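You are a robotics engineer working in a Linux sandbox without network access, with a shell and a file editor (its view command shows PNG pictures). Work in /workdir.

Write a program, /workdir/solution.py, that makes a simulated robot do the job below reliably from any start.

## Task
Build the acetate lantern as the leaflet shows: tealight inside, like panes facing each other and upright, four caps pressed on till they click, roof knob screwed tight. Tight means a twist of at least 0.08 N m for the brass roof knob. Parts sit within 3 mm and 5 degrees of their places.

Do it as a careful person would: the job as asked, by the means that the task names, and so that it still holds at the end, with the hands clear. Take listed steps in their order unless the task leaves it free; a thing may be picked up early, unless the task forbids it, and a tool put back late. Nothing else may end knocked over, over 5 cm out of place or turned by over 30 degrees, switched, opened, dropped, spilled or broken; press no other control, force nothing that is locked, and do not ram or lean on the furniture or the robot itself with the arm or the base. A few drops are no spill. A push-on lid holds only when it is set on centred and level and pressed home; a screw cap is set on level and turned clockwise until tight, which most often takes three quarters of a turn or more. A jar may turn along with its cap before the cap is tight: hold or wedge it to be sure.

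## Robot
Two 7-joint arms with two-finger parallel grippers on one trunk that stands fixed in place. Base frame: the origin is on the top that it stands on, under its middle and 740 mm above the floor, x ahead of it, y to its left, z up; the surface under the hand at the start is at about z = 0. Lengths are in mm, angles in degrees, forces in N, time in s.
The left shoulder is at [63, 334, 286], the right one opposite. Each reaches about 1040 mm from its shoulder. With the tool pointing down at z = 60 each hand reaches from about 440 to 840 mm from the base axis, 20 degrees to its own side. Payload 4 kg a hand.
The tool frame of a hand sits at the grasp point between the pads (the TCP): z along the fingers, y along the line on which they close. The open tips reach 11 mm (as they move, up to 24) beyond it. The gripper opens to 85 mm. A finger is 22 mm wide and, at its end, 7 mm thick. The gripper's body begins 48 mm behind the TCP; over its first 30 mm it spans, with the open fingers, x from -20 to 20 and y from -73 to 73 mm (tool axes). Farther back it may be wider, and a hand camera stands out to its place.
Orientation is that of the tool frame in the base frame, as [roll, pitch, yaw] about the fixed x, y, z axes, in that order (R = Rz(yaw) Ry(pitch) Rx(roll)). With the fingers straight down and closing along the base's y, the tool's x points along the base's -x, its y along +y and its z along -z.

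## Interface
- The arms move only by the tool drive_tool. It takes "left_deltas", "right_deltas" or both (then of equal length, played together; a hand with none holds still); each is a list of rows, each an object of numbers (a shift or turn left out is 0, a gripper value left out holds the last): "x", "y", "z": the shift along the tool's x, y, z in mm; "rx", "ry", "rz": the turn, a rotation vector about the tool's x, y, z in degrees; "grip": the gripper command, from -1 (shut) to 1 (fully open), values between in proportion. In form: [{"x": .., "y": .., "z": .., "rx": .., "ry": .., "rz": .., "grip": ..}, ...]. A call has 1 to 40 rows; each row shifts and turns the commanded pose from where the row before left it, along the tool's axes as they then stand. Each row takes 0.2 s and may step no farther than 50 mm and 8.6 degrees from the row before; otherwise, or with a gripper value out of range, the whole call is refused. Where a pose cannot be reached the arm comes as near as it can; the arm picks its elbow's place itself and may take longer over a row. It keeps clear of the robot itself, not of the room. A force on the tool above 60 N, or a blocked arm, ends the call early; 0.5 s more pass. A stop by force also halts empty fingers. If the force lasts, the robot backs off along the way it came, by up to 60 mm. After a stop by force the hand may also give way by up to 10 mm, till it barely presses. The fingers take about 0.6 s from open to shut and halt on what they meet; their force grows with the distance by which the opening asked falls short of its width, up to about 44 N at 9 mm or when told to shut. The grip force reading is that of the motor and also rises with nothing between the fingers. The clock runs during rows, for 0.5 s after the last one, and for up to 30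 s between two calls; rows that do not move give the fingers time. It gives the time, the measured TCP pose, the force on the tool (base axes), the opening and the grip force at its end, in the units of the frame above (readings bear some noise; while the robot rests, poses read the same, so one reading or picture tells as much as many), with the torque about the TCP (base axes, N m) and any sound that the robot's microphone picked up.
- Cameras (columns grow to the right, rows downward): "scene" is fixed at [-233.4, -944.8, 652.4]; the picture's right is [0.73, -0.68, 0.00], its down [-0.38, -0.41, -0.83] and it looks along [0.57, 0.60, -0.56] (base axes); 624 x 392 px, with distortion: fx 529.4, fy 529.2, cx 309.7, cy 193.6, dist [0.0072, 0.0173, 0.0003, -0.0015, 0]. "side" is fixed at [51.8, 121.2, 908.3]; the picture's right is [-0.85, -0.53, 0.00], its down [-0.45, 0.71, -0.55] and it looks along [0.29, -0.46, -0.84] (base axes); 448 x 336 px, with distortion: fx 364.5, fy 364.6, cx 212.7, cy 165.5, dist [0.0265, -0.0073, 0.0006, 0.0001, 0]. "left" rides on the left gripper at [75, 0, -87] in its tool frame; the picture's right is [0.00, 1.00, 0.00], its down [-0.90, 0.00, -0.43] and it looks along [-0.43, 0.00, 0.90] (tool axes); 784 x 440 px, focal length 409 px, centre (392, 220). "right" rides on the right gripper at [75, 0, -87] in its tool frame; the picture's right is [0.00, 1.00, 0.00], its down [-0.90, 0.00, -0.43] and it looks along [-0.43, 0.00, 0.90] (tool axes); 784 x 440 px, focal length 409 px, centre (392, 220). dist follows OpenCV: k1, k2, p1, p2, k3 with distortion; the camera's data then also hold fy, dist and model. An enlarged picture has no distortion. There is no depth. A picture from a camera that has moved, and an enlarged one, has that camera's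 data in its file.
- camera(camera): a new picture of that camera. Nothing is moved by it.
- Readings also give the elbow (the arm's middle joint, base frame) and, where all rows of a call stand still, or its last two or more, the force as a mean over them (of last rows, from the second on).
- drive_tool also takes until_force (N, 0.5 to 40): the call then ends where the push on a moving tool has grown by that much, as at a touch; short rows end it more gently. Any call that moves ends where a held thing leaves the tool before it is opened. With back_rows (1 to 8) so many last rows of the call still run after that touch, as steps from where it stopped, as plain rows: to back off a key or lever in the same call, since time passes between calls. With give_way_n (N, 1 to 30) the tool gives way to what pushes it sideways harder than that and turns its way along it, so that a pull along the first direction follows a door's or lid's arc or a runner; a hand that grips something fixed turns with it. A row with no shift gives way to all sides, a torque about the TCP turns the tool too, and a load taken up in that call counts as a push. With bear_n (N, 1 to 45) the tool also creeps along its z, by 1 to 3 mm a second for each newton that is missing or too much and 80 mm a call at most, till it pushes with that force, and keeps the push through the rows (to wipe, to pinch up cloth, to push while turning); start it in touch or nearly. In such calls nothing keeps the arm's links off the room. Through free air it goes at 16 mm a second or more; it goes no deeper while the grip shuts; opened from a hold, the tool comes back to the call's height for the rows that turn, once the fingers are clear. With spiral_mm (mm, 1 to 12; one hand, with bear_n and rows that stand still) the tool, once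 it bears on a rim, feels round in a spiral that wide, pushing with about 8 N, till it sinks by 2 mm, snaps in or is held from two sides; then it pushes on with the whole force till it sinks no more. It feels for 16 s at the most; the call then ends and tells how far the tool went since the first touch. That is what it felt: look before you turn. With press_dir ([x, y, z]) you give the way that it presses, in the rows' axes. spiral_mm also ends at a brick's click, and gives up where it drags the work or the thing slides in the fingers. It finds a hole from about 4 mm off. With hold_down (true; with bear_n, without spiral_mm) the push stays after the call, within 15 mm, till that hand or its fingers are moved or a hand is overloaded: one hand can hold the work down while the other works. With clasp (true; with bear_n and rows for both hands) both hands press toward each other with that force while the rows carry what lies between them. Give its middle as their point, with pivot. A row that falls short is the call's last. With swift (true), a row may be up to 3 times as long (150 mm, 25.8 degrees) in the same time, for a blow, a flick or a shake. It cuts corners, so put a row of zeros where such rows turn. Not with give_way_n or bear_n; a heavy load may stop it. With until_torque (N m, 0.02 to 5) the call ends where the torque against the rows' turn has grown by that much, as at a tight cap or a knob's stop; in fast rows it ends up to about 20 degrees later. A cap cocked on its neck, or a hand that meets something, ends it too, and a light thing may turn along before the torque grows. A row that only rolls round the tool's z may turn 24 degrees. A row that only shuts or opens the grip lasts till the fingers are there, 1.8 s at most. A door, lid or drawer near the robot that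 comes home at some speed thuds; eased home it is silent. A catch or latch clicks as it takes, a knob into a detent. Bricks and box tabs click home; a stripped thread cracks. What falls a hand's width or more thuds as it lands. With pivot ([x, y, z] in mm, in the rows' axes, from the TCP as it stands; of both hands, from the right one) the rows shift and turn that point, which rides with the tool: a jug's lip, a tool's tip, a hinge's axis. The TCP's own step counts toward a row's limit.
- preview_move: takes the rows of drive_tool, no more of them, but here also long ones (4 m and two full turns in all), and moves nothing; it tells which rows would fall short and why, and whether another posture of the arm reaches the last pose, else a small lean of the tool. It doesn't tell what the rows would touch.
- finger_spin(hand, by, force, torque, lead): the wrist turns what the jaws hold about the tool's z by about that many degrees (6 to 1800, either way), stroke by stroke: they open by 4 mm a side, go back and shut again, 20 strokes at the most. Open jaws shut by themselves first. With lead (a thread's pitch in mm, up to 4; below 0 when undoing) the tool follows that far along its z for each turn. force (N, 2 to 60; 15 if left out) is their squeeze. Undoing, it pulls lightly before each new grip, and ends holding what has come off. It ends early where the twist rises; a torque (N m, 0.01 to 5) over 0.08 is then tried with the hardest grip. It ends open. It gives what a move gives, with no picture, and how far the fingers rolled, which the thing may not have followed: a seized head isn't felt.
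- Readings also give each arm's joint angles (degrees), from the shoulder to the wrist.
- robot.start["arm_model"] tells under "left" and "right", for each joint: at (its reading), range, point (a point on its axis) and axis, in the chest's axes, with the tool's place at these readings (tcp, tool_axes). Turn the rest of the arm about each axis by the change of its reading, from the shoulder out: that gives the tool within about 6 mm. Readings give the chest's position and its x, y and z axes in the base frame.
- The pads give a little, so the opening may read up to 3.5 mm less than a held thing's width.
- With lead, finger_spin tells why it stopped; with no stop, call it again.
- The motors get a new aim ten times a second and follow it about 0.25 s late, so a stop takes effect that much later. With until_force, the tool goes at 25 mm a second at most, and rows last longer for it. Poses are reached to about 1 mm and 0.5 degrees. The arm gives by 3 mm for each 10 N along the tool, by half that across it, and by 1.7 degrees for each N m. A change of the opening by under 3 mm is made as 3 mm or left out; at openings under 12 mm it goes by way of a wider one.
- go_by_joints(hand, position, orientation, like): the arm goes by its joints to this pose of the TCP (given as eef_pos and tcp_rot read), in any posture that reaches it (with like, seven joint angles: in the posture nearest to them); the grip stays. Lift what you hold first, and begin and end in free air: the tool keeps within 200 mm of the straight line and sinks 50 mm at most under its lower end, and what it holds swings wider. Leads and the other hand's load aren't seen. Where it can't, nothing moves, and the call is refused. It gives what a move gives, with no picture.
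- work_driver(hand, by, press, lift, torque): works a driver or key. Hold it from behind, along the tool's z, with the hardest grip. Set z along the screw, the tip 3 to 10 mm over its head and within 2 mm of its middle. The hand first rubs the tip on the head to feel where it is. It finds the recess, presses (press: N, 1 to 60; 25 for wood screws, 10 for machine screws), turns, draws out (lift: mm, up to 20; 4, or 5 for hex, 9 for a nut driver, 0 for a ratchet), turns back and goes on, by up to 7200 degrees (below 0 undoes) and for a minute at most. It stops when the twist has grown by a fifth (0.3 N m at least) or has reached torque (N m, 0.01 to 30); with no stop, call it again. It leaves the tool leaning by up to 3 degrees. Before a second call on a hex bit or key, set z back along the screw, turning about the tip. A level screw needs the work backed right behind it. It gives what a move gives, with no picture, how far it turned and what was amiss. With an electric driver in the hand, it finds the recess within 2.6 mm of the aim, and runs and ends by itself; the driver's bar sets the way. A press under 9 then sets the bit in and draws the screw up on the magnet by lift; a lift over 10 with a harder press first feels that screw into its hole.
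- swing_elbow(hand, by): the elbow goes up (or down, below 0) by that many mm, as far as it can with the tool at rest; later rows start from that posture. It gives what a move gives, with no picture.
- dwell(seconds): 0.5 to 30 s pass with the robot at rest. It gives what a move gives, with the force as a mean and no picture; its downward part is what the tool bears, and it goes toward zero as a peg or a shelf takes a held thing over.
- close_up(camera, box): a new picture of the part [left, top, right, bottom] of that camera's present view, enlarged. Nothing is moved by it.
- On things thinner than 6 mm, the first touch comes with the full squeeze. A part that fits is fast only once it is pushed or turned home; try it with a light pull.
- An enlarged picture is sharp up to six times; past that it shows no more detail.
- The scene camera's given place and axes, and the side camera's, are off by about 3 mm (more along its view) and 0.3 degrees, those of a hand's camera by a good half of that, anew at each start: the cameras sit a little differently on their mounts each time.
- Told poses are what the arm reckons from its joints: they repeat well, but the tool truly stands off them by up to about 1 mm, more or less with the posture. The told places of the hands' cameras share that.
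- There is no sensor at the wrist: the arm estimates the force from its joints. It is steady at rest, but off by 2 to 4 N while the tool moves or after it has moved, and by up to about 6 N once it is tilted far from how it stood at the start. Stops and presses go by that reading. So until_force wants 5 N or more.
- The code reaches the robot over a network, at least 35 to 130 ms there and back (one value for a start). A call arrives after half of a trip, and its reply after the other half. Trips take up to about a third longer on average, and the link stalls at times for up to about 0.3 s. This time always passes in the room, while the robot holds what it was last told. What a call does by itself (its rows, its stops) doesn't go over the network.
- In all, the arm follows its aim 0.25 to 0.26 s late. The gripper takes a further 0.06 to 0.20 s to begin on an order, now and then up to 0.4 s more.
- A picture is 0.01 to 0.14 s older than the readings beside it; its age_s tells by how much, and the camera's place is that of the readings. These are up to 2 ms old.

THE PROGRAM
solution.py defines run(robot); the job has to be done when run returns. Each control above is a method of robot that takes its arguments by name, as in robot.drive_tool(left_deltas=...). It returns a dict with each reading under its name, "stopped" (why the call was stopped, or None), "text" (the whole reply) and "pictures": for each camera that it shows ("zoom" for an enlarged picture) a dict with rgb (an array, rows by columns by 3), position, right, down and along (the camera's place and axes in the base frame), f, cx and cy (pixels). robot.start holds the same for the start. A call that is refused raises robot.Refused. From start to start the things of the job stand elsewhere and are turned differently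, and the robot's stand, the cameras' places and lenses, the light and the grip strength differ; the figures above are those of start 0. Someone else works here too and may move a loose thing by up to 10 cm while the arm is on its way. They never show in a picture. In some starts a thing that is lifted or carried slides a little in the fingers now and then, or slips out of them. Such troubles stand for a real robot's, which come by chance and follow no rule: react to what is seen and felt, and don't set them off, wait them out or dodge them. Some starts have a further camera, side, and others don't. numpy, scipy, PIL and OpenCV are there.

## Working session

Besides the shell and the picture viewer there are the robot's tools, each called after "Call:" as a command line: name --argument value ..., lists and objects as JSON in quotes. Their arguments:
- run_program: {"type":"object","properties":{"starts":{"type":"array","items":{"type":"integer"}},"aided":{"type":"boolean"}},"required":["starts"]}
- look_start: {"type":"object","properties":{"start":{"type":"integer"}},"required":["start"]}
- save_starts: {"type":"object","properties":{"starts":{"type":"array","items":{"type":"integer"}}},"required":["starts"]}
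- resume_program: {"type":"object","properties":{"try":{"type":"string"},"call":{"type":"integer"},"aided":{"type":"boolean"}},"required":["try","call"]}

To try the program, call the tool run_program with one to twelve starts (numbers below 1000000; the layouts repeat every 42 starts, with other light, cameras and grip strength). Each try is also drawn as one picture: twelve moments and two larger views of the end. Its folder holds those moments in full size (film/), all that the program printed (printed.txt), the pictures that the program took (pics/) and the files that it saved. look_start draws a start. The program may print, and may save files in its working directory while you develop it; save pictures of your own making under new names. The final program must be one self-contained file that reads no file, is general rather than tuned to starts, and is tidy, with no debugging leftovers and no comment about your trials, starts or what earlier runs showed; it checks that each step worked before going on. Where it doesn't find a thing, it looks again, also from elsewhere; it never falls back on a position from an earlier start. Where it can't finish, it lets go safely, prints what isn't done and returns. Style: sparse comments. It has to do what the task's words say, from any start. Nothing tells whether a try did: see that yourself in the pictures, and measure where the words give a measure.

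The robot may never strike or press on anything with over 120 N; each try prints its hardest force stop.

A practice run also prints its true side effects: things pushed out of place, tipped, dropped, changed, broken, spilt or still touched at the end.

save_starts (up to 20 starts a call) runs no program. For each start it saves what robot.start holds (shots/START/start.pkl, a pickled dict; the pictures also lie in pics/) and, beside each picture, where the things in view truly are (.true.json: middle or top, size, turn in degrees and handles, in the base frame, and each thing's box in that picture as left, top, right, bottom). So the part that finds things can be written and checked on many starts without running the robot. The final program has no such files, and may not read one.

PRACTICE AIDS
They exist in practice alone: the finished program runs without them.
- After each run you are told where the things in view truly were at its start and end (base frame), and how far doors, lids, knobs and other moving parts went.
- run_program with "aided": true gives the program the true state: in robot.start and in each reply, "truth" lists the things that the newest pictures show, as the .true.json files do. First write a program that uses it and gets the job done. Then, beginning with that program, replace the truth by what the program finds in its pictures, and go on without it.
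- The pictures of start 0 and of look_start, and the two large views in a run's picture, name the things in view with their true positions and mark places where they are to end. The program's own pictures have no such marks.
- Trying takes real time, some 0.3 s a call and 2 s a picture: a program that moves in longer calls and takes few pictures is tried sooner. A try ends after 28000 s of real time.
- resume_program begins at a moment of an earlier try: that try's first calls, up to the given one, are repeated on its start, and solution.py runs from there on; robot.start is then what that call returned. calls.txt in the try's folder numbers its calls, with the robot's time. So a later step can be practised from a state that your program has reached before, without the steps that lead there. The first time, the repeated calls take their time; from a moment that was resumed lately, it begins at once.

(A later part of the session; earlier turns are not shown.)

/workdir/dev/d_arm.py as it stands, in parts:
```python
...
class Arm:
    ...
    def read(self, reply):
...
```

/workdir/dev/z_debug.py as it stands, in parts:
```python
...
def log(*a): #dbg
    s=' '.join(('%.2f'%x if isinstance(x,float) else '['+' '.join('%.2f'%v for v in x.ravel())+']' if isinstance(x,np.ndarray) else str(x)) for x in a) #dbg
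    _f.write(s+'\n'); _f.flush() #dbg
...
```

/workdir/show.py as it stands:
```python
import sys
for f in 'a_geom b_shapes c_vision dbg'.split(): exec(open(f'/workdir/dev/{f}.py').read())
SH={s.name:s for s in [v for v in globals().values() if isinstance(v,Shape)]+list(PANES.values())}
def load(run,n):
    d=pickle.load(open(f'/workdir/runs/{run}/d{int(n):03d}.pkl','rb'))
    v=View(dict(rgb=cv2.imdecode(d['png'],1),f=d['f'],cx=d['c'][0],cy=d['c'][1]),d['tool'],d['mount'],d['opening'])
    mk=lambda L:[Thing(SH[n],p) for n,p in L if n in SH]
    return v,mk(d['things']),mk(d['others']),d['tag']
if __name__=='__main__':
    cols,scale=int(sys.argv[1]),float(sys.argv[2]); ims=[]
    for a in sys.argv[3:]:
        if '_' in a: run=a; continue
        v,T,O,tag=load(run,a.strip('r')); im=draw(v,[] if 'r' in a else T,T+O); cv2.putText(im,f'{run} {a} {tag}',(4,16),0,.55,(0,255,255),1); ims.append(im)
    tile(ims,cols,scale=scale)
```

View /tmp/m.png

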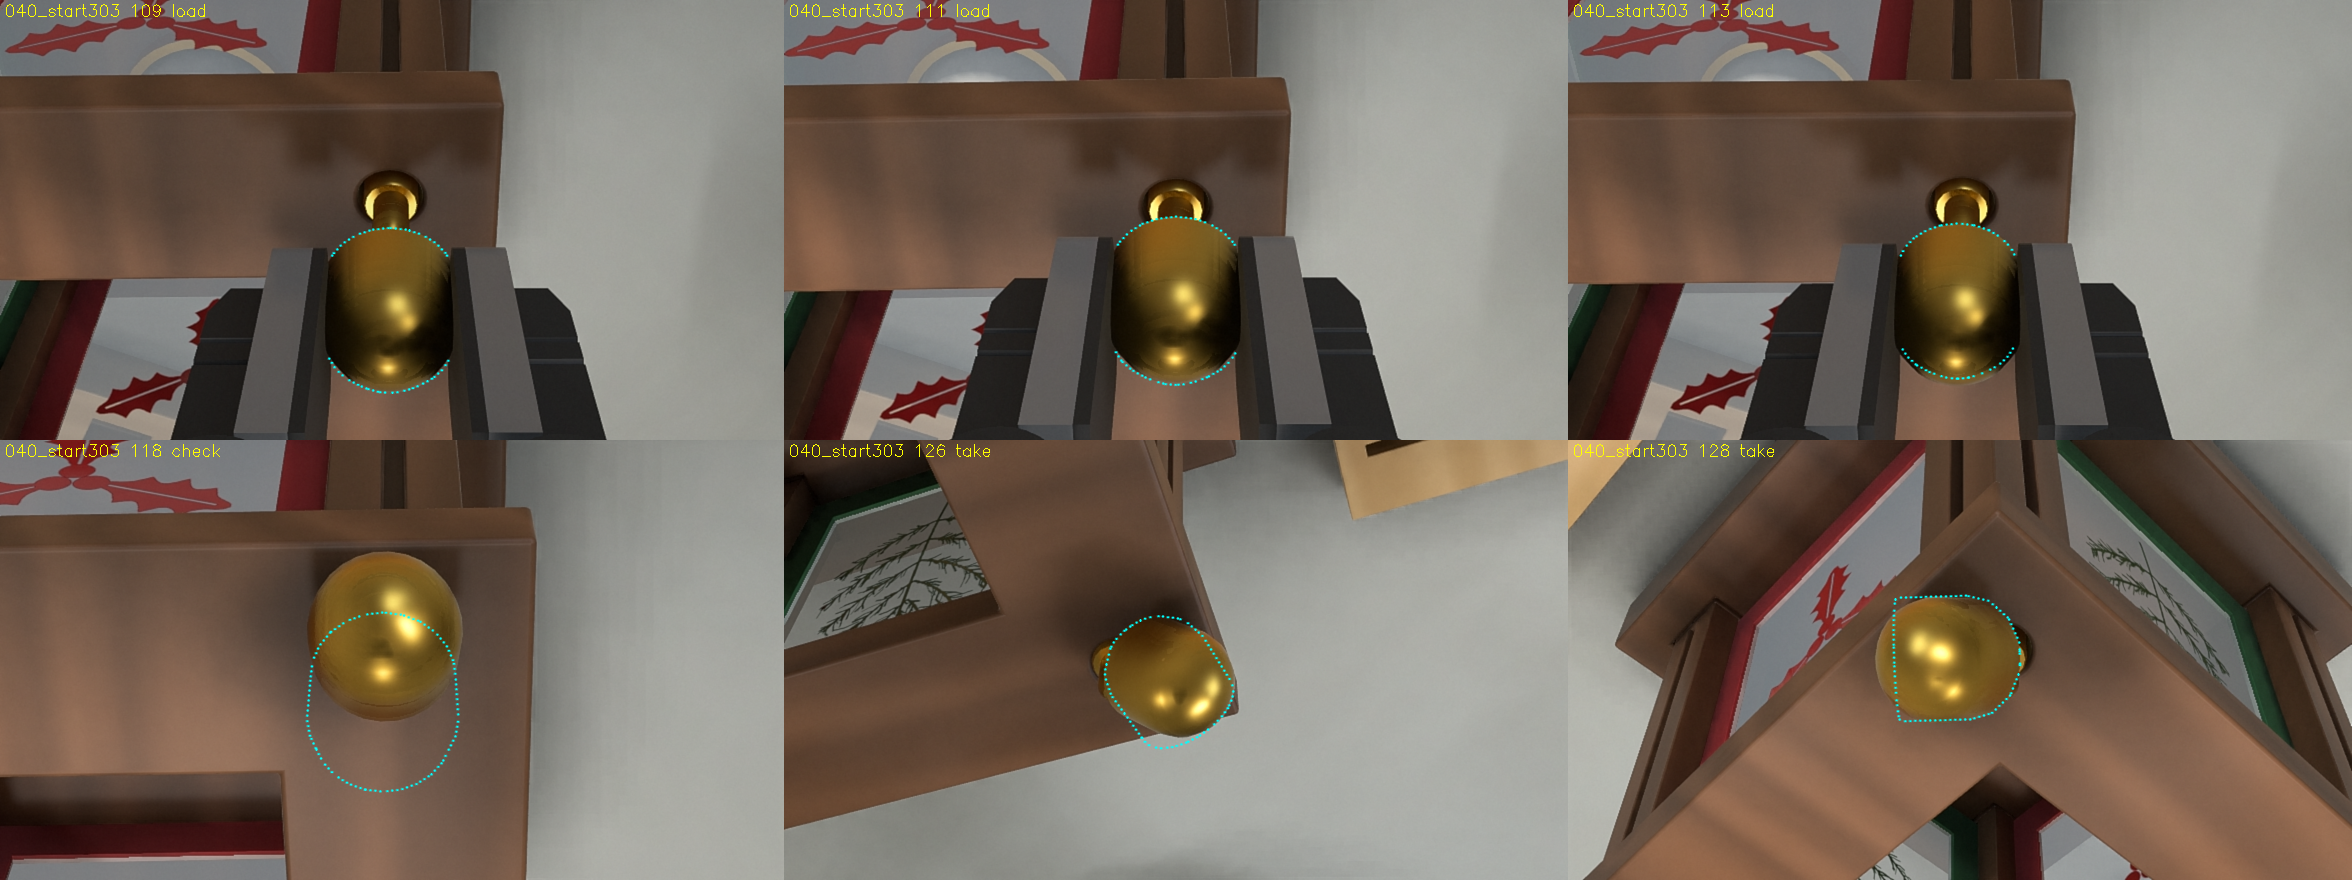

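```bash
cd /workdir; sed -n 229,275p runs/040_start303/log.txt | grep -v "   cand" | cut -c1-220; echo; grep -h -B1 -A3 "press " runs/040_start30[0245]/log.txt | cut -c1-200 | head -60
```

```text
== cap 2 left 8 7.90 [0.00 0.00 1.00] t 522.30
detour 31 0.15
  106 take cap 0.97 0.92 [-0.11 1.18 -1.23 0.00 0.00 -0.00] [1.24]
grip 16.70 err [0.37 0.01 0.52 0.11 -0.10 0.10] [0.50 0.40 0.80] t 552.00
detour 20 7.00
  107 lantern base 0.85 [0.25 -0.46 -0.12 -0.00 -0.00 -0.02]
  108 guide post 1.00 [-0.91 0.06 0.00 0.08 0.25 -0.27]
lower 16.60 False [0.37 0.22 15.88 -0.20 -0.10 0.29] [-1.40 0.40 -0.80]
  109 load cap 0.86 [-0.58 -0.04 -0.13 0.00 0.04 -0.00] [0.86 -0.02 0.23 0.25 0.23] t 566.10
  110 near post 1.00 [-0.92 -0.11 0.00 -0.00 -0.00 0.00]
sight [-0.94 0.18 16.15 -0.20 -0.06 0.29]
lower 10.60 False [0.29 -0.46 9.75 -0.20 -0.06 0.29] [-0.30 0.20 -1.00]
lower 2.60 True [1.17 0.09 7.05 -0.20 -0.06 0.29] [-1.00 0.00 0.10]
  111 load cap 0.69 [0.40 -0.02 -0.02 0.00 0.02 -0.00] [0.69 -0.07 0.30 0.20 0.08] t 572.30
  112 near post 1.00 [-0.17 0.01 0.00 0.00 -0.00 -0.00]
sight [0.91 -0.13 14.39 -0.19 -0.03 -0.21]
lower 10.60 False [0.41 -0.15 10.59 -0.19 -0.03 -0.21] [0.10 -1.00 -0.70]
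lower 2.60 True [0.21 1.03 7.49 0.20 0.27 0.23] [-0.40 -1.10 -0.20]
  113 load cap 0.73 [-3.73 0.05 -5.13 0.00 0.04 -0.00] [0.73 -0.05 0.73 0.24 0.22] t 579.40
  114 near post 1.00 [-0.28 0.18 0.00 -0.00 -0.00 0.01]
sight [-4.78 0.41 9.59 0.20 0.30 0.22]
lower 10.60 False [1.22 -0.12 10.46 -0.19 0.00 0.28] [0.50 -0.60 0.30]
lower 2.60 False [0.08 0.56 2.66 -0.19 0.00 -0.22] [0.30 0.20 0.10]
lower -6 True [0.00 0.16 2.56 -0.19 0.00 -0.22] [0.80 0.90 0.30]
press False [4.30 1.37 -4.89 0.00 -0.60 -0.15] [0.20 0.50 1.90]
  116 lantern base 0.68 [-0.12 0.05 0.18 -0.00 -0.00 -0.37]
  118 check cap 0.14 0.13 [0.40 -1.76 2.29] [0.14 0.07 0.06]
TROUBLE the cap is not fast in its place
state 595.10
  119 lantern base 0.70 [0.02 0.71 -0.01 -0.00 -0.00 0.29]
  120 guide post 0.84 [1.19 -1.05 0.01 -0.10 0.07 -0.00]
  122 lantern base 0.69 [-0.19 -0.49 0.30 -0.00 -0.00 -0.32]
  124 check cap 0.13 -0.06 [-2.57 1.09 11.44] [0.11 0.05 0.13]
   lantern [295.41 -5.00 -0.02 -0.00 -0.00 87.96] 0.88
   lantern [295.41 -4.99 -0.02 -0.00 -0.00 87.99] 0.88
   lantern [197.44 -0.51 -0.02 -0.00 -0.00 87.23] 0.31
   lantern [300.48 91.73 -0.02 -0.00 -0.00 86.59] 0.38

HEARD heard: snap t 914.20
press True [1.37 -0.15 -0.90 -0.19 -0.37 -0.11] [-2.20 1.40 -2.30]
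state 916.50
== cap 4 right 0 6.10 [0.00 0.00 1.00] t 877.30
MISS left [0.94 3.50 -0.70 0.10 0.10 0.10] [-16.70 7.90 34.50 81.90 -4.40 91.50 5.00]
--
HEARD heard: snap t 970.40
press True [3.13 -0.29 -1.82 -0.40 -0.48 -0.15] [0.20 0.60 -1.80]
state 972.60
== cap 2 right 8 6.50 [0.00 0.00 1.00] t 972.60
  129 take cap 0.99 0.94 [-0.08 -0.28 -1.18 -0.00 0.00 0.00] [1.27]
--
HEARD heard: snap t 1011.90
press True [0.77 0.08 -0.69 0.10 -0.46 -0.03] [-0.40 1.40 -1.70]
state 1014.60
== cap 3 left 0 5.70 [0.00 0.00 1.00] t 925.40
elbow 45.50 [-8.60 8.30 45.50 82.30 -5.90 91.70 7.50]
--
HEARD heard: snap t 1152.50
press True [2.20 -0.08 -0.92 -0.01 -0.08 0.22] [-1.70 0.50 -0.60]
state 1155.00
== roof left 8 5.30 [0.00 0.00 1.00] t 1155.00
  140 take roof 0.93 0.92 [0.01 -0.50 -1.11 0.00 0.00 -0.19] [1.20]
--
HEARD heard: snap t 612.10
press True [0.87 -0.40 0.22 -0.00 0.25 -0.10] [0.30 -0.20 -1.40]
state 614.40
== cap 2 right 22 9.90 [0.00 0.00 1.00] t 614.40
  109 take cap 0.85 0.96 [-0.49 -0.54 0.19 0.00 -0.00 -0.00] [1.14]
--
HEARD heard: snap t 651.50
press True [0.92 0.12 0.81 0.19 -0.22 0.21] [-2.40 1.20 0.50]
state 653.70
== cap 4 right 15 8.00 [0.00 0.00 1.00] t 653.70
  114 take cap 1.00 0.94 [-1.44 -0.28 -1.10 -0.00 0.00 0.00] [1.28]
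--
HEARD heard: snap t 690.50
press True [1.29 -0.18 -0.43 0.09 -0.17 -0.04] [0.40 1.10 0.40]
state 692.70
== cap 3 right 8 7.60 [0.00 0.00 1.00] t 692.70
  119 take cap 0.98 0.92 [-0.41 -1.70 -1.25 0.00 0.00 -0.00] [1.25]
--
HEARD heard: snap t 733.60
press True [1.08 0.39 0.04 -0.30 -0.06 -0.04] [-1.80 1.30 1.40]
state 736.10
== roof right 22 7.90 [0.00 0.00 1.00] t 736.10
  124 take roof 0.94 0.89 [-0.01 -1.83 -0.37 -0.00 0.00 0.04] [1.21]
--
HEARD heard: snap t 681.20
press True [1.20 -0.31 -1.35 0.10 -0.04 -0.14] [1.00 0.10 -3.20]
state 684.10
== cap 1 right 0 6.70 [0.00 0.00 1.00] t 638.00
elbow 50.70 [-4.00 8.70 50.60 82.40 -6.30 91.80 8.10]
--
HEARD heard: snap t 732.50
press True [2.20 -0.09 -1.41 -0.00 -0.79 -0.05] [1.20 1.30 2.30]
state 734.90
== cap 4 left 8 6.40 [0.00 0.00 1.00] t 694.00
  131 take cap 0.94 0.93 [-0.31 -1.07 -1.05 -0.00 0.00 -0.00] [1.22]
--
```

```bash
cd /workdir; cat stat.sh; sh stat.sh 040; ls runs | sed 's/_.*//' | uniq -c | tail -12
```

```text
# usage: stat.sh 033
for r in runs/$1_*; do [ -s $r/log.txt ] || continue; echo "$r tries: $(awk '/^==/{if(n)printf "%s%d ",k,n; k=substr($2,1,2); n=0} /^lower/&&($2>=10&&$2<=104)&&prev~/^sight/{n++} {prev=$1} END{printf "%s%d",k,n}' $r/log.txt) thumbs $(grep -c ^thumb $r/log.txt) $(grep END $r/log.txt) $(grep -h 'rose to' $r/log.txt | tail -1 | grep -o 'asked.*' | cut -c1-40)"; done
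runs/040_start294 tries: te1 po1 po1 po1 po1 to1 ca1 ca3 ca1 ca5 ro1 kn1 thumbs 0 END [] asked for 2.00 2 t 1112.20
runs/040_start295 tries: te1 po2 po1 po1 po1 to1 ca1 ca1 ca1 ca1 ro1 kn1 thumbs 0 END [] asked for 2.00 2 t 1191.90
runs/040_start296 tries: te1 po1 po1 po1 po2 pa0 thumbs 0  
runs/040_start297 tries: te1 po1 po1 po2 po1 to2 ca1 ca1 ca2 ca1 ro1 kn1 thumbs 0 END [] asked for 2.00 2 t 1220.90
runs/040_start298 tries: te1 po1 po1 po1 po1 pa0 thumbs 0  
runs/040_start299 tries: te1 po2 po1 po1 po1 to1 ca1 ca1 ca1 ca1 ro1 kn1 thumbs 0 END [] asked for 2.00 2 t 1131.20
runs/040_start300 tries: te1 po1 po1 po1 po1 to1 ca1 ca2 ca1 ca1 ro1 kn1 thumbs 0 END [] asked for 2.00 2 t 1491.00
runs/040_start301 tries: te1 po1 po1 po1 po1 to1 ca1 ca1 ca1 ca1 ro1 kn0 thumbs 0  
runs/040_start302 tries: te1 po1 po1 po1 po1 to1 ca1 ca1 ca1 ca1 ro1 kn1 thumbs 0 END [] asked for 2.00 2 t 1011.00
runs/040_start303 tries: te1 po2 po1 po1 po1 to1 ca3 ca0 thumbs 0 END ['cap 1', 'cap 2', 'cap 3', 'cap 4', 'roof', 'knob'] 
runs/040_start304 tries: te1 po1 po1 po1 po2 to1 ca1 ca1 ca1 ca1 ro1 kn1 thumbs 0 END [] asked for 3.00 2 t 1111.10
runs/040_start305 tries: te1 po1 po1 po1 po1 to1 ca1 ca1 ca1 ca1 ro1 kn1 thumbs 3 END [] asked for 3.00 2 t 1082.90
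      1 029
      1 030
     12 031
      1 032
     12 033
     12 034
     12 035
     12 036
      8 037
      6 038
      4 039
     12 040
```

```bash
cd /workdir; grep -B22 -A12 "^thumb 18" runs/040_start305/log.txt | grep -v "   cand" | cut -c1-200; echo; for r in runs/03[1-9]_* runs/040_*; do grep -H "^press False" $r/log.txt; done | cut -c1-200; echo; cat runs/03[1-9]_*/log.txt runs/040_*/log.txt | grep -c "^press True"
```

```text
  98 load top frame 0.92 [0.02 -0.05 -0.07 0.03 0.02 -0.00] [0.92] t 503.70
  99 near post 0.77 [0.07 0.12 0.00 -0.00 0.00 -0.00]
sight [0.04 -0.29 0.27 0.02 0.16 -0.43]
  101 lantern base 0.76 [0.02 -0.01 -0.05 0.00 0.00 0.00]
  103 check top frame 0.95 0.98 [-0.19 -0.21 0.25] [0.95 0.91 0.40]
state 512.30
== cap 2 right 22 10.40 [0.00 0.00 1.00] t 512.30
  104 take cap 0.97 0.96 [-0.99 0.27 -1.55 0.00 0.00 0.00] [1.26]
grip 16.90 err [-0.11 -0.09 -0.25 -0.04 -0.10 -0.09] [0.00 -0.80 1.60] t 532.30
  105 lantern base 0.92 [0.21 1.53 -0.57 -0.00 -0.00 0.18]
  106 guide post 0.96 [0.15 -0.33 0.00 0.01 0.02 -0.01]
lower 16.60 False [-0.08 0.36 16.77 -0.28 0.30 0.27] [0.50 -1.00 0.40]
  107 load cap 0.95 [-0.97 0.01 -0.30 0.00 -0.04 -0.00] [0.95] t 543.50
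  108 near post 0.96 [-0.03 -0.11 0.00 0.00 0.00 -0.00]
sight [-1.10 0.42 16.66 -0.28 0.16 0.27]
lower 10.60 False [0.30 -0.28 11.36 -0.28 0.16 0.27] [0.70 0.10 1.30]
lower 2.60 False [-0.19 0.31 3.15 0.19 -0.04 -0.32] [0.10 0.00 0.80]
lower -6 True [0.03 0.34 1.15 0.19 -0.04 -0.22] [0.50 -1.20 1.20]
press False [0.62 0.54 -2.55 0.19 -0.04 -0.22] [-0.30 -0.90 2.40]
  110 lantern base 0.79 [0.59 0.48 -0.43 -0.00 -0.00 -0.19]
  112 check cap 0.75 0.94 [-0.26 -2.01 2.97] [0.75 0.68 0.08]
HEARD heard: snap t 565.00
thumb 18 True [1.32 -0.72 -1.83 -0.09 0.20 0.08] [-1.50 -1.30 2.50]
state 567.20
== cap 1 right 15 8.70 [0.00 0.00 1.00] t 567.20
  113 take cap 0.94 0.94 [-0.72 -0.26 -1.44 0.00 0.00 0.00] [1.22]
grip 16.90 err [0.41 -0.42 -0.33 0.05 -0.10 -0.19] [-0.10 -0.60 0.10] t 586.10
SLIP cap [251.96 -776.11 21.20] t 588.00 width 6.50
TROUBLE the cap slipped out of the right hand
state 588.00
   lantern [275.51 -406.03 -1.29 0.00 -0.00 42.74] 0.92
   lantern [275.51 -406.03 -1.29 0.00 -0.00 42.74] 0.92
   lantern [210.25 -333.93 -1.29 0.00 -0.00 41.54] 0.42
   lantern [222.12 -490.29 -1.29 0.00 -0.00 44.64] 0.31
--
STOCK missing [] []
state 633.10
== cap 1 right 8 8.70 [0.00 0.00 1.00] t 633.10
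  114 take cap 1.00 0.94 [-0.06 -0.15 -1.22 0.00 0.00 -0.00] [1.28]
grip 16.60 err [-0.25 0.15 0.50 -0.00 0.30 -0.00] [0.50 0.20 0.70] t 673.10
  115 lantern base 0.76 [-1.53 0.32 0.43 0.00 -0.00 -0.25]
  116 guide post 0.93 [0.34 -0.76 0.00 -0.10 0.13 0.84]
lower 16.60 False [-0.01 -0.28 17.36 -0.00 0.10 -0.05] [0.50 -1.10 0.50]
  117 load cap 0.76 [0.31 -0.03 -0.38 0.00 0.14 -0.00] [0.76 -0.04 -0.02 0.37 0.45] t 684.90
  118 near post 1.00 [-0.36 0.54 -0.00 -0.00 0.00 0.01]
sight [0.92 -0.49 16.97 0.00 0.24 -0.06]
lower 10.60 False [0.53 -0.27 10.77 0.00 0.24 -0.06] [-0.40 0.40 0.90]
lower 2.60 False [-0.44 -0.45 3.17 0.10 -0.06 0.03] [-0.30 -0.60 0.30]
lower -6 True [0.62 -0.26 1.67 0.20 -0.16 -0.09] [0.30 -1.70 0.60]
press False [1.43 -0.25 -1.83 0.10 -0.56 -0.07] [0.30 -1.50 2.50]
  120 lantern base 0.58 [2.10 0.39 0.24 0.00 0.00 0.23]
  122 check cap 0.79 0.94 [-0.75 -1.16 1.47] [0.79 0.74 0.13]
HEARD heard: snap t 708.60
thumb 18 True [1.77 0.11 -1.02 0.30 0.00 -0.08] [0.00 -1.60 2.60]
state 710.70
== cap 3 right 8 7.30 [0.00 0.00 1.00] t 710.70
  123 take cap 1.00 0.89 [0.18 -0.11 -1.02 -0.00 0.00 0.00] [1.27]
grip 16.90 err [0.07 0.32 -0.65 -0.27 -0.00 0.20] [0.50 0.70 1.50] t 733.50
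  124 lantern base 0.71 [-0.09 0.57 0.43 0.00 0.00 0.48]
  125 guide post 0.94 [-0.49 -1.24 0.00 -0.20 -0.01 -0.85]
lower 16.60 False [-0.37 0.14 17.49 0.50 0.20 0.10] [-0.70 -1.20 0.10]
  126 load cap 0.79 [-0.33 0.02 -0.27 -0.00 0.09 0.00] [0.79 -0.06 0.25 0.24 0.31] t 744.90
  127 near post 0.98 [0.03 0.00 -0.00 0.00 -0.00 0.02]
sight [-0.63 0.18 17.43 0.50 0.29 0.08]
lower 10.60 False [-0.32 0.23 11.22 0.20 -0.11 0.12] [-0.40 -0.60 0.60]
lower 2.60 False [-0.14 -0.45 2.62 0.30 -0.11 0.01] [0.00 -0.30 1.00]
lower -6 True [0.86 -0.44 1.12 0.30 -0.11 0.01] [-0.40 -0.70 0.90]
press False [1.32 0.04 -3.39 0.20 -0.31 -0.38] [-0.80 -0.30 2.40]
  129 lantern base 0.63 [0.48 0.20 -0.62 -0.00 0.00 -0.18]
  131 check cap 0.70 0.90 [-0.46 -0.54 1.77] [0.70 0.66 0.14]
HEARD heard: snap t 767.30
thumb 18 True [1.69 0.40 -0.92 0.10 0.40 -0.15] [1.20 -0.60 2.60]
state 769.30
== cap 4 right 0 6.60 [0.00 0.00 1.00] t 769.30
  132 take cap 0.90 0.93 [0.87 0.29 -1.04 -0.00 0.00 -0.00] [1.18]
grip 16.90 err [0.42 0.11 0.07 0.00 0.30 -0.10] [0.50 -0.40 0.40] t 787.90
  133 lantern base 0.64 [-1.88 -0.97 0.46 -0.00 -0.00 -0.14]
  134 guide post 0.97 [0.55 -1.15 0.00 -0.19 -0.03 -0.07]
lower 16.60 False [0.06 -0.47 15.65 -0.00 0.40 -0.07] [-0.10 -0.80 -0.30]
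  135 load cap 0.92 [-0.28 -0.02 -0.40 0.00 0.17 0.00] [0.92] t 799.60
  136 near post 0.96 [0.15 -0.11 0.00 0.00 -0.00 -0.02]
sight [-0.14 -0.69 15.66 0.00 0.57 -0.04]
lower 10.60 False [0.36 -0.64 9.96 0.00 0.57 -0.04] [0.40 -0.60 0.80]
lower 2.60 False [-0.09 -0.51 2.45 -0.10 -0.13 -0.04] [0.10 -1.00 0.40]

runs/033_start50/log.txt:press False [0.32 0.70 -1.72 -0.00 0.33 -0.05] [-0.30 -3.20 1.10]
runs/033_start50/log.txt:press False [1.10 -0.26 -2.25 -0.18 0.08 -0.22] [-0.30 -2.90 0.40]
runs/033_start50/log.txt:press False [0.06 0.03 -3.06 0.10 -0.09 -0.21] [1.10 -1.10 0.40]
runs/033_start50/log.txt:press False [1.48 0.07 -2.68 0.19 -0.31 -0.06] [-0.10 -0.50 1.40]
runs/033_start61/log.txt:press False [1.12 0.02 -1.81 -0.10 -0.47 0.12] [1.40 0.60 0.80]
runs/033_start61/log.txt:press False [1.40 0.31 -1.87 -0.00 -0.25 -0.06] [-0.30 0.20 1.20]
runs/033_start61/log.txt:press False [1.44 0.11 -1.91 0.10 -0.33 -0.31] [0.30 -1.10 1.90]
runs/033_start61/log.txt:press False [1.38 -0.94 -1.18 -0.10 -0.33 -0.18] [1.10 -1.10 0.40]
runs/033_start62/log.txt:press False [-0.14 0.38 -1.00 -0.09 0.15 0.05] [0.30 2.30 -0.50]
runs/033_start62/log.txt:press False [2.14 -0.05 -2.13 0.10 -0.15 -0.21] [0.10 1.70 2.00]
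runs/033_start62/log.txt:press False [1.16 -0.47 -3.03 -0.29 -0.20 0.03] [-0.30 2.70 -0.90]
runs/033_start62/log.txt:press False [0.85 0.15 -3.33 0.10 -0.46 -0.25] [-1.30 1.50 1.60]
runs/033_start63/log.txt:press False [-0.12 -0.16 -2.46 -0.28 -0.03 0.19] [-1.60 -0.40 2.30]
runs/033_start63/log.txt:press False [0.31 -1.39 -3.29 -0.20 -0.38 0.11] [-0.40 3.60 3.80]
runs/033_start63/log.txt:press False [1.35 0.48 0.27 -0.00 -0.38 -0.24] [1.00 -2.00 1.00]
runs/034_start69/log.txt:press False [4.59 -0.44 -2.53 -0.20 -0.74 -0.05] [0.20 0.80 0.90]
runs/034_start69/log.txt:press False [0.58 -1.69 -2.98 -0.38 -0.24 0.07] [-1.30 0.30 2.60]
runs/034_start69/log.txt:press False [1.47 0.29 -1.39 -0.09 -0.53 0.21] [-0.80 0.80 0.50]
runs/034_start69/log.txt:press False [1.05 -0.29 -2.81 -0.03 -0.36 0.12] [-0.50 1.30 1.70]
runs/034_start71/log.txt:press False [4.15 0.03 -2.04 -0.10 -0.73 -0.05] [-0.30 -0.10 2.00]
runs/034_start76/log.txt:press False [1.09 -0.03 -1.29 0.20 -0.49 -0.09] [1.10 0.80 1.80]
runs/034_start94/log.txt:press False [0.93 0.01 -1.12 -0.10 -0.18 0.05] [-0.40 -2.10 2.00]
runs/034_start94/log.txt:press False [2.13 0.09 -2.09 -0.00 -0.33 -0.09] [0.30 -0.80 1.30]
runs/034_start94/log.txt:press False [2.20 0.07 -2.36 0.10 -0.56 0.17] [0.10 -0.10 2.90]
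runs/035_start127/log.txt:press False [1.19 -0.87 -3.07 -0.09 -0.27 0.03] [0.50 0.80 2.00]
runs/035_start127/log.txt:press False [1.50 -0.50 -2.40 0.19 -0.19 0.02] [0.20 1.00 2.30]
runs/036_start142/log.txt:press False [1.25 -0.11 -3.59 0.02 -0.29 0.22] [1.00 1.30 0.50]
runs/036_start163/log.txt:press False [0.21 0.28 -2.51 -0.00 0.19 -0.06] [-3.00 -0.20 2.80]
runs/036_start163/log.txt:press False [0.96 0.47 -1.07 0.00 0.01 0.20] [-2.00 -0.70 2.00]
runs/036_start163/log.txt:press False [1.39 0.36 -2.97 -0.10 -0.43 0.22] [-1.70 -0.30 3.30]
runs/036_start163/log.txt:press False [1.90 -0.37 -2.66 0.09 -0.51 -0.15] [-1.90 -0.30 3.00]
runs/036_start165/log.txt:press False [1.83 0.42 -2.25 -0.21 -0.53 -0.17] [1.60 0.30 2.50]
runs/036_start166/log.txt:press False [-0.39 -2.23 -3.56 -0.48 -0.05 -0.01] [-2.30 -1.20 2.40]
runs/036_start166/log.txt:press False [-0.14 -0.64 -1.70 -0.09 -0.07 0.14] [-0.50 1.70 3.60]
runs/036_start166/log.txt:press False [2.09 -3.11 -2.03 -0.59 -0.43 -0.03] [-1.00 -0.40 4.40]
runs/036_start166/log.txt:press False [2.24 -0.76 -1.83 0.10 -0.00 0.00] [-0.80 0.50 2.60]
runs/036_start200/log.txt:press False [1.32 0.75 -2.66 0.09 -0.05 0.28] [1.30 2.30 4.10]
runs/040_start303/log.txt:press False [4.30 1.37 -4.89 0.00 -0.60 -0.15] [0.20 0.50 1.90]
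runs/040_start305/log.txt:press False [0.62 0.54 -2.55 0.19 -0.04 -0.22] [-0.30 -0.90 2.40]
runs/040_start305/log.txt:press False [1.43 -0.25 -1.83 0.10 -0.56 -0.07] [0.30 -1.50 2.50]
runs/040_start305/log.txt:press False [1.32 0.04 -3.39 0.20 -0.31 -0.38] [-0.80 -0.30 2.40]

129
```

```bash
cd /workdir; python3 - <<'E'
import glob,re
import numpy as np
for f in sorted(glob.glob('runs/03[3-9]_*/log.txt')+glob.glob('runs/040_*/log.txt')):
    L=open(f).read().split('\n')
    for i,l in enumerate(L):
        m=re.match(r'\s+(\d+) load (.*?) ([-\d.]+) \[(.*?)\] \[(.*?)\]',l)
        if m:
            d=np.array(m[4].split(),float); t=np.array(m[5].split(),float)
            if t.argmax()>0 or abs(d[0])>1.8:
                nxt=[x for x in L[i+1:i+9] if x.startswith('lower')][:4]
                print(f[5:17],m[1],m[2],m[3],d[:3],t[:6],'|',' ; '.join(x.split('[')[0][6:]+x.split('[')[1].split()[2] for x in nxt))
E
```

```text
033_start50/ 98 top frame 0.80 [-0.84  0.12  0.44] [0.77 0.72 0.4  0.31 0.38 0.36] | 22 False 21.94 ; 14 False 13.54 ; 7 False 8.65 ; -6 True -0.35
033_start50/ 100 top frame 0.77 [0.35 0.32 6.17] [0.39 0.32 0.22 0.21 0.28 0.28] | 22 False 22.15 ; 14 False 13.46 ; 7 False 7.65
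033_start50/ 104 top frame 0.85 [-0.12 -0.28 -1.65] [0.7  0.71 0.45 0.64 0.69 0.23] | 22 False 21.87 ; 14 False 14.07 ; 7 False 7.68 ; -6 True 6.64
033_start50/ 106 top frame 0.81 [ 0.03 -0.19 -0.99] [0.59 0.42 0.41 0.32 0.27 0.2 ] | 22 False 21.62 ; 14 False 13.77 ; 7 True 9.18
033_start54/ 107 cap 0.92 [-2.91  0.03 -0.31] [0.92] | 10.60 False 10.17 ; 2.60 False 2.55 ; -6 True 0.55
033_start55/ 5 tealight 0.59 [ 2.05  0.06 -0.01] [ 0.59 -0.07 -0.07  0.27  0.27  0.21] | 10.50 False 10.39 ; 2.50 False 2.29 ; -6 True 1.09
033_start64/ 19 post 0.91 [-0.76  0.11 -6.54] [0.65 0.9  0.91 0.9  0.61 0.62] | 15.00 False 15.21 ; 7.00 False 6.61 ; -6 True -0.09
034_start105 115 cap 0.91 [-2.02 -0.   -0.29] [0.91] | 10.60 False 10.33 ; 2.60 False 2.66 ; -6 True 1.25
034_start69/ 109 cap 0.91 [-2.18 -0.06 -0.12] [0.91] | 10.60 False 9.90 ; 2.60 False 2.60 ; -6 True 0.80
034_start76/ 133 roof 0.75 [ 0.35  0.02 -6.08] [0.46 0.74 0.75 0.75 0.73 0.4 ] | 10 False 10.01 ; 2 False 2.01 ; -6 True 1.11
034_start94/ 123 cap 0.87 [-0.55 -0.04 -4.01] [ 0.47 -0.07  0.87  0.22  0.2 ] | 10.60 False 9.57 ; 2.60 False 2.59 ; -6 True 0.78
035_start128 100 top frame 0.91 [ 0.35 -0.22  2.02] [0.66 0.56 0.54 0.9  0.9  0.83] | 22 False 21.63 ; 14 False 13.43 ; 7 False 7.36
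035_start140 108 cap 0.98 [-2.14  0.03 -0.15] [0.98] | 10.60 False 11.09 ; 2.60 False 2.99 ; -6 True 1.59
035_start140 145 knob 0.66 [-1.96 -0.01  0.48] [ 0.66 -0.3  -0.69  0.29  0.31  0.35] | 14 False 13.92 ; 6 False 6.83 ; -6 True 6.73
035_start144 109 cap 1.00 [-2.35 -0.    0.19] [1.] | 10.60 False 10.76 ; 2.60 False 2.46 ; -6 True 1.86
035_start152 27 post 0.97 [-1.89 -0.18  0.57] [0.97] | 15.00 False 15.49 ; 7.00 False 7.12 ; -6 True 0.82
035_start152 98 top frame 0.81 [-0.54  0.02  0.52] [0.21 0.36 0.38 0.16 0.18 0.21] | 22 False 21.62 ; 14 False 13.84 ; 7 False 8.88
035_start152 102 top frame 0.79 [-0.39  0.01  0.22] [0.72 0.36 0.42 0.14 0.24 0.24] | 22 False 22.38 ; 14 False 13.48 ; 7 True 10.34
035_start152 117 cap 1.00 [-2.51 -0.04 -0.06] [1.] | 10.60 False 10.69 ; 2.60 False 2.49 ; -6 True 1.29
035_start161 111 cap 0.89 [-2.51  0.03  0.02] [ 0.89 -0.65  0.17  0.28  0.17] | 10.60 False 10.59 ; 2.60 False 2.59 ; -6 True 0.99
036_start133 139 roof 0.89 [ 0.    0.09 -6.47] [0.55 0.88 0.89 0.89 0.55 0.51] | 10 False 10.14 ; 2 False 1.95 ; -6 True 0.35
036_start143 124 cap 1.00 [-2.95 -0.05  0.11] [1.] | 10.60 False 10.35 ; 2.60 False 3.35 ; -6 True 1.74
036_start163 109 cap 1.00 [-1.82  0.01  0.15] [1.] | 10.60 False 10.09 ; 2.60 False 2.89 ; -6 True 1.29
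036_start164 100 top frame 0.90 [0.03 0.27 2.2 ] [0.7  0.45 0.45 0.55 0.51 0.45] | 22 False 21.71 ; 14 False 13.79 ; 7 False 7.31
036_start164 113 cap 1.00 [-2.04 -0.06  0.17] [1.] | 10.60 False 11.18 ; 2.60 False 2.66 ; -6 True 1.16
036_start167 120 cap 0.96 [-2.09 -0.    0.08] [0.96] | 10.60 False 10.55 ; 2.60 False 2.45 ; -6 True 0.45
036_start201 119 top frame 0.82 [ 0.4  -0.11  0.43] [0.8  0.73 0.76 0.31 0.35 0.36] | 
037_start4/l 11 post 0.89 [ -0.69  -0.4  -15.7 ] [0.74 0.69 0.72 0.71 0.88 0.89] | 15.00 False 4.98 ; 7.00 False 7.28 ; -6 True -0.12
038_start7/l 17 post 0.53 [ 4.32 -0.38 -6.49] [ 0.53 -0.5   0.53  0.51  0.49 -0.47] | 
038_start9/l 13 post 0.97 [-2.2  -0.12 -0.13] [0.97] | 15.00 False 15.45 ; 7.00 False 6.74 ; -6 True 0.24
038_start9/l 52 post 0.86 [ 1.95 -0.09 -1.11] [ 0.86 -0.16 -0.17 -0.2   0.41  0.4 ] | 21.00 False 20.84
038_start9/l 55 post 0.91 [ 0.82 -0.11 -6.99] [0.74 0.9  0.89 0.91 0.69 0.62] | 15.00 False 15.45 ; 7.00 False 6.85 ; -6 True 0.45
039_start0/l 7 post 0.68 [-1.89 -0.2  -0.01] [ 0.68 -0.25 -0.25  0.52  0.33  0.32] | 15.00 False 14.73 ; 7.00 False 7.13 ; -6 True 0.34
039_start6/l 33 post 0.90 [ -0.21  -0.09 -13.18] [ 0.69 -0.34 -0.32  0.9   0.89  0.89] | 15.00 False 7.68 ; 7.00 False 6.38 ; -6 True 1.28
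040_start294 126 cap 0.86 [-2.31  0.09 -0.26] [ 0.86 -0.02  0.32  0.33  0.26] | 10.60 False 10.73 ; 2.60 True 7.03 ; 10.60 False 10.38
040_start297 101 top frame 0.84 [ 0.14 -0.04  0.65] [0.7  0.63 0.58 0.58 0.61 0.58] | 22 False 22.27 ; 14 False 13.86 ; 7 False 6.45 ; -6 True 0.65
040_start301 19 post 0.74 [-0.27  0.01 -4.05] [ 0.73 -0.16 -0.16  0.74  0.45  0.46] | 15.00 False 15.85 ; 7.00 False 9.44 ; 4 False 3.84 ; -6 False -1.46
040_start301 122 cap 0.98 [-2.79 -0.05 -0.09] [0.98] | 10.60 False 11.39 ; 2.60 False 2.79 ; -6 True 0.01
040_start302 107 cap 1.00 [-2.76 -0.04  0.18] [1.] | 10.60 False 10.62 ; 2.60 False 2.32 ; -6 True 1.32
040_start302 112 cap 0.95 [-2.11 -0.02 -0.28] [0.95] | 10.60 False 11.61 ; 2.60 False 2.71 ; -6 True 1.90
040_start303 113 cap 0.73 [-3.73  0.05 -5.13] [ 0.73 -0.05  0.73  0.24  0.22] | 10.60 False 10.46 ; 2.60 False 2.66 ; -6 True 2.56
040_start304 153 knob 0.66 [-1.86  0.03  0.39] [ 0.66 -0.36  0.19  0.16  0.17  0.21] | 14 False 14.18 ; 6 False 6.68 ; -6 True 6.59
040_start305 19 post 0.96 [-2.19 -0.24 -1.19] [0.96] | 15.00 False 15.41 ; 7.00 False 8.11 ; -6 True 0.39
```

```bash
cd /workdir; python3 - <<'E'
import glob,re
import numpy as np
for f in sorted(glob.glob('runs/03[3-9]_*/log.txt')+glob.glob('runs/040_*/log.txt')):
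    L=open(f).read().split('\n')
    for i,l in enumerate(L):
        m=re.match(r'\s+(\d+) take (.*?) ([-\d.]+) ([-\d.]+) \[(.*?)\]',l)
        if m and (float(m[3])<0.72 or float(m[4])<0.35):
            print(f[5:17],m[1],m[2],m[3],m[4],m[5],'|',L[i+1][:60])
E
awk '/== knob/{c++} c>=1' runs/040_start301/log.txt | grep -v "   cand" | cut -c1-200 | tail -40
```

```text
034_start105 112 cap 0.71 0.94 1.14 -0.53 -0.32 -0.00 -0.00 -0.00 | grip 16.80 err [0.01 -0.08 0.67 -0.06 -0.00 0.09] [2.80 2.10
034_start69/ 75 red pane 0.51 0.64 1.78 -6.65 -0.65 -2.47 -0.01 -1.46 | TROUBLE the red pane is not where it was
035_start158 136 knob 0.00 0.00 0.00 0.00 0.00 0.00 0.00 -0.00 | TROUBLE the knob is not where it was
035_start158 137 knob 0.00 0.00 0.00 -0.00 0.00 0.00 0.00 0.00 | TROUBLE the knob is not where it was
035_start158 138 knob 0.52 0.90 2.71 2.60 0.81 0.00 -0.00 0.00 | TROUBLE the knob is not where it was
035_start158 139 knob 0.00 0.00 0.00 0.00 0.00 0.00 0.00 0.00 | TROUBLE the knob is not where it was
036_start201 141 cap 0.49 0.31 3.02 11.26 8.44 96.44 90.00 0.00 | TROUBLE the cap is not where it was
040_start303 126 cap 0.59 0.87 0.10 -2.54 0.24 -28.94 -0.00 0.00 | TROUBLE the cap is not where it was
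040_start303 128 cap 0.55 0.86 -0.12 10.08 9.26 88.27 -0.00 -0.00 | TROUBLE the cap is not where it was
040_start303 130 cap 0.25 0.53 0.07 -2.88 5.15 -27.87 0.00 0.00 | TROUBLE the cap is not where it was
040_start303 132 cap 0.24 0.52 0.46 -2.74 6.42 -27.22 0.00 0.00 | TROUBLE the cap is not where it was
040_start303 134 cap 0.28 0.40 2.06 -4.25 8.64 -96.99 -70.00 -0.00 | TROUBLE the cap is not where it was
== knob right 0 7.20 [0.00 0.00 1.00] t 906.90
  133 take knob 0.94 0.91 [0.09 0.32 -0.38 0.00 0.00 -0.00] [1.22]
grip 25.90 err [-0.05 -0.16 -0.51 -0.10 0.00 -0.40] [-1.00 -0.50 -1.00] t 926.40
STOP stopped in row 4 (right hand): the held thing left the tool; the commanded pose is now the measured one
SLIP knob [466.05 -198.56 156.20] t 929.40 width 0.00
TROUBLE the knob slipped out of the right hand
state 929.40
   lantern [303.51 -339.22 -0.27 -0.00 0.00 88.77] 0.93
   lantern [303.51 -339.22 -0.27 -0.00 0.00 88.77] 0.93
   lantern [206.87 -336.94 -0.27 -0.00 0.00 88.19] 0.41
   lantern [306.69 -237.35 -0.27 -0.00 0.00 88.00] 0.40
STOCK missing [] []
state 979.40
== knob right 0 11.10 [0.00 0.00 1.00] t 979.40
  134 take knob 0.82 0.95 [1.61 -5.98 12.44 -104.45 90.00 0.00] [1.05 1.05 0.63 0.59 0.58]
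state 996.60
== knob left 45 20.10 [0.00 0.00 1.00] t 962.30
elbow 48.30 [-6.70 9.30 48.30 82.30 -7.00 91.60 8.60]
  136 take knob 0.93 0.97 [-0.15 0.05 -0.98 -0.29 -0.00 0.00] [1.17 1.17 0.63 0.61 0.55]
grip 25.90 err [0.26 -0.09 -0.34 0.03 -0.40 0.17] [0.40 -1.20 2.70] t 1035.20
stage [439.97 40.05 1.63 0.40 -0.00 30.14] 0
HEARD heard: thud t 1046.20
STOP stopped in row 35 (left hand): the held thing left the tool; the commanded pose is now the measured one
SLIP knob [439.72 39.30 217.48] t 1046.20 width 0.00
TROUBLE the knob slipped out of the left hand
state 1046.20
   lantern [303.53 -339.16 -0.27 -0.00 0.00 88.65] 0.93
   lantern [303.53 -339.16 -0.27 -0.00 0.00 88.65] 0.93
   lantern [203.48 -339.67 -0.27 -0.00 0.00 91.71] 0.39
   lantern [306.73 -237.30 -0.27 -0.00 0.00 87.97] 0.40
STOCK missing [('knob', 1)] []
   lantern [303.53 -339.16 -0.27 -0.00 0.00 88.68] 0.91
   lantern [303.53 -339.16 -0.27 -0.00 0.00 88.69] 0.91
   lantern [202.96 -340.23 -0.27 -0.00 0.00 92.29] 0.37
   lantern [310.91 -237.49 -0.27 -0.00 0.00 91.98] 0.37
STOCK missing [] [('knob', array([ 576.,   49.,   20.,  180.,   55., -173.]))]
state 1154.00
== knob right -10 86.30 [0.00 0.00 1.00] t 1154.00
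  138 take knob 0.89 0.95 [1.54 -9.08 8.87 -94.54 -35.00 0.00] [1.13 1.12 1.03 0.72 0.70]
state 1197.20
```

```bash
cd /workdir; python3 show.py 3 1 040_start301 137 138 r138 >/dev/null; cp /tmp/m.png /tmp/m1.png; python3 show.py 2 1 035_start158 138 r138; cp /tmp/m.png /tmp/m2.png; cat runs/040_start301/printed.txt | tail -20; python3 -c "
from PIL import Image
a=Image.open('/tmp/m1.png');b=Image.open('/tmp/m2.png')
c=Image.new('RGB',(a.width,a.height+b.height));c.paste(a,(0,0));c.paste(b,(0,a.height));c.save('/tmp/m.png')"
```

```text
solution.py:78: RuntimeWarning: invalid value encountered in arcsin
  return -np.degrees(np.arcsin(pose[2, 0]))
Traceback (most recent call last):
  File "solution.py", line 1867, in run
    Job(robot).build()
    ~~~~~~~~~~~~~~~~^^
  File "solution.py", line 1853, in build
    self.work()
    ~~~~~~~~~^^
  File "solution.py", line 1832, in work
    self.advance(self.open_seats()[0])
    ~~~~~~~~~~~~^^^^^^^^^^^^^^^^^^^^^^
  File "solution.py", line 1792, in advance
    log("==", seats[plan.goal or 0].name if plan.goal is not None else seats[0].shape.name, arm.name, round(lean_of(plan.grasp)), round(plan.cost, 1), plan.source.way, "t", arm.reply["t"]) #dbg
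                                                                                                      ~~~~~^^^^^^^^^^^^^^^^^^^^^
ValueError: cannot convert float NaN to integer
```

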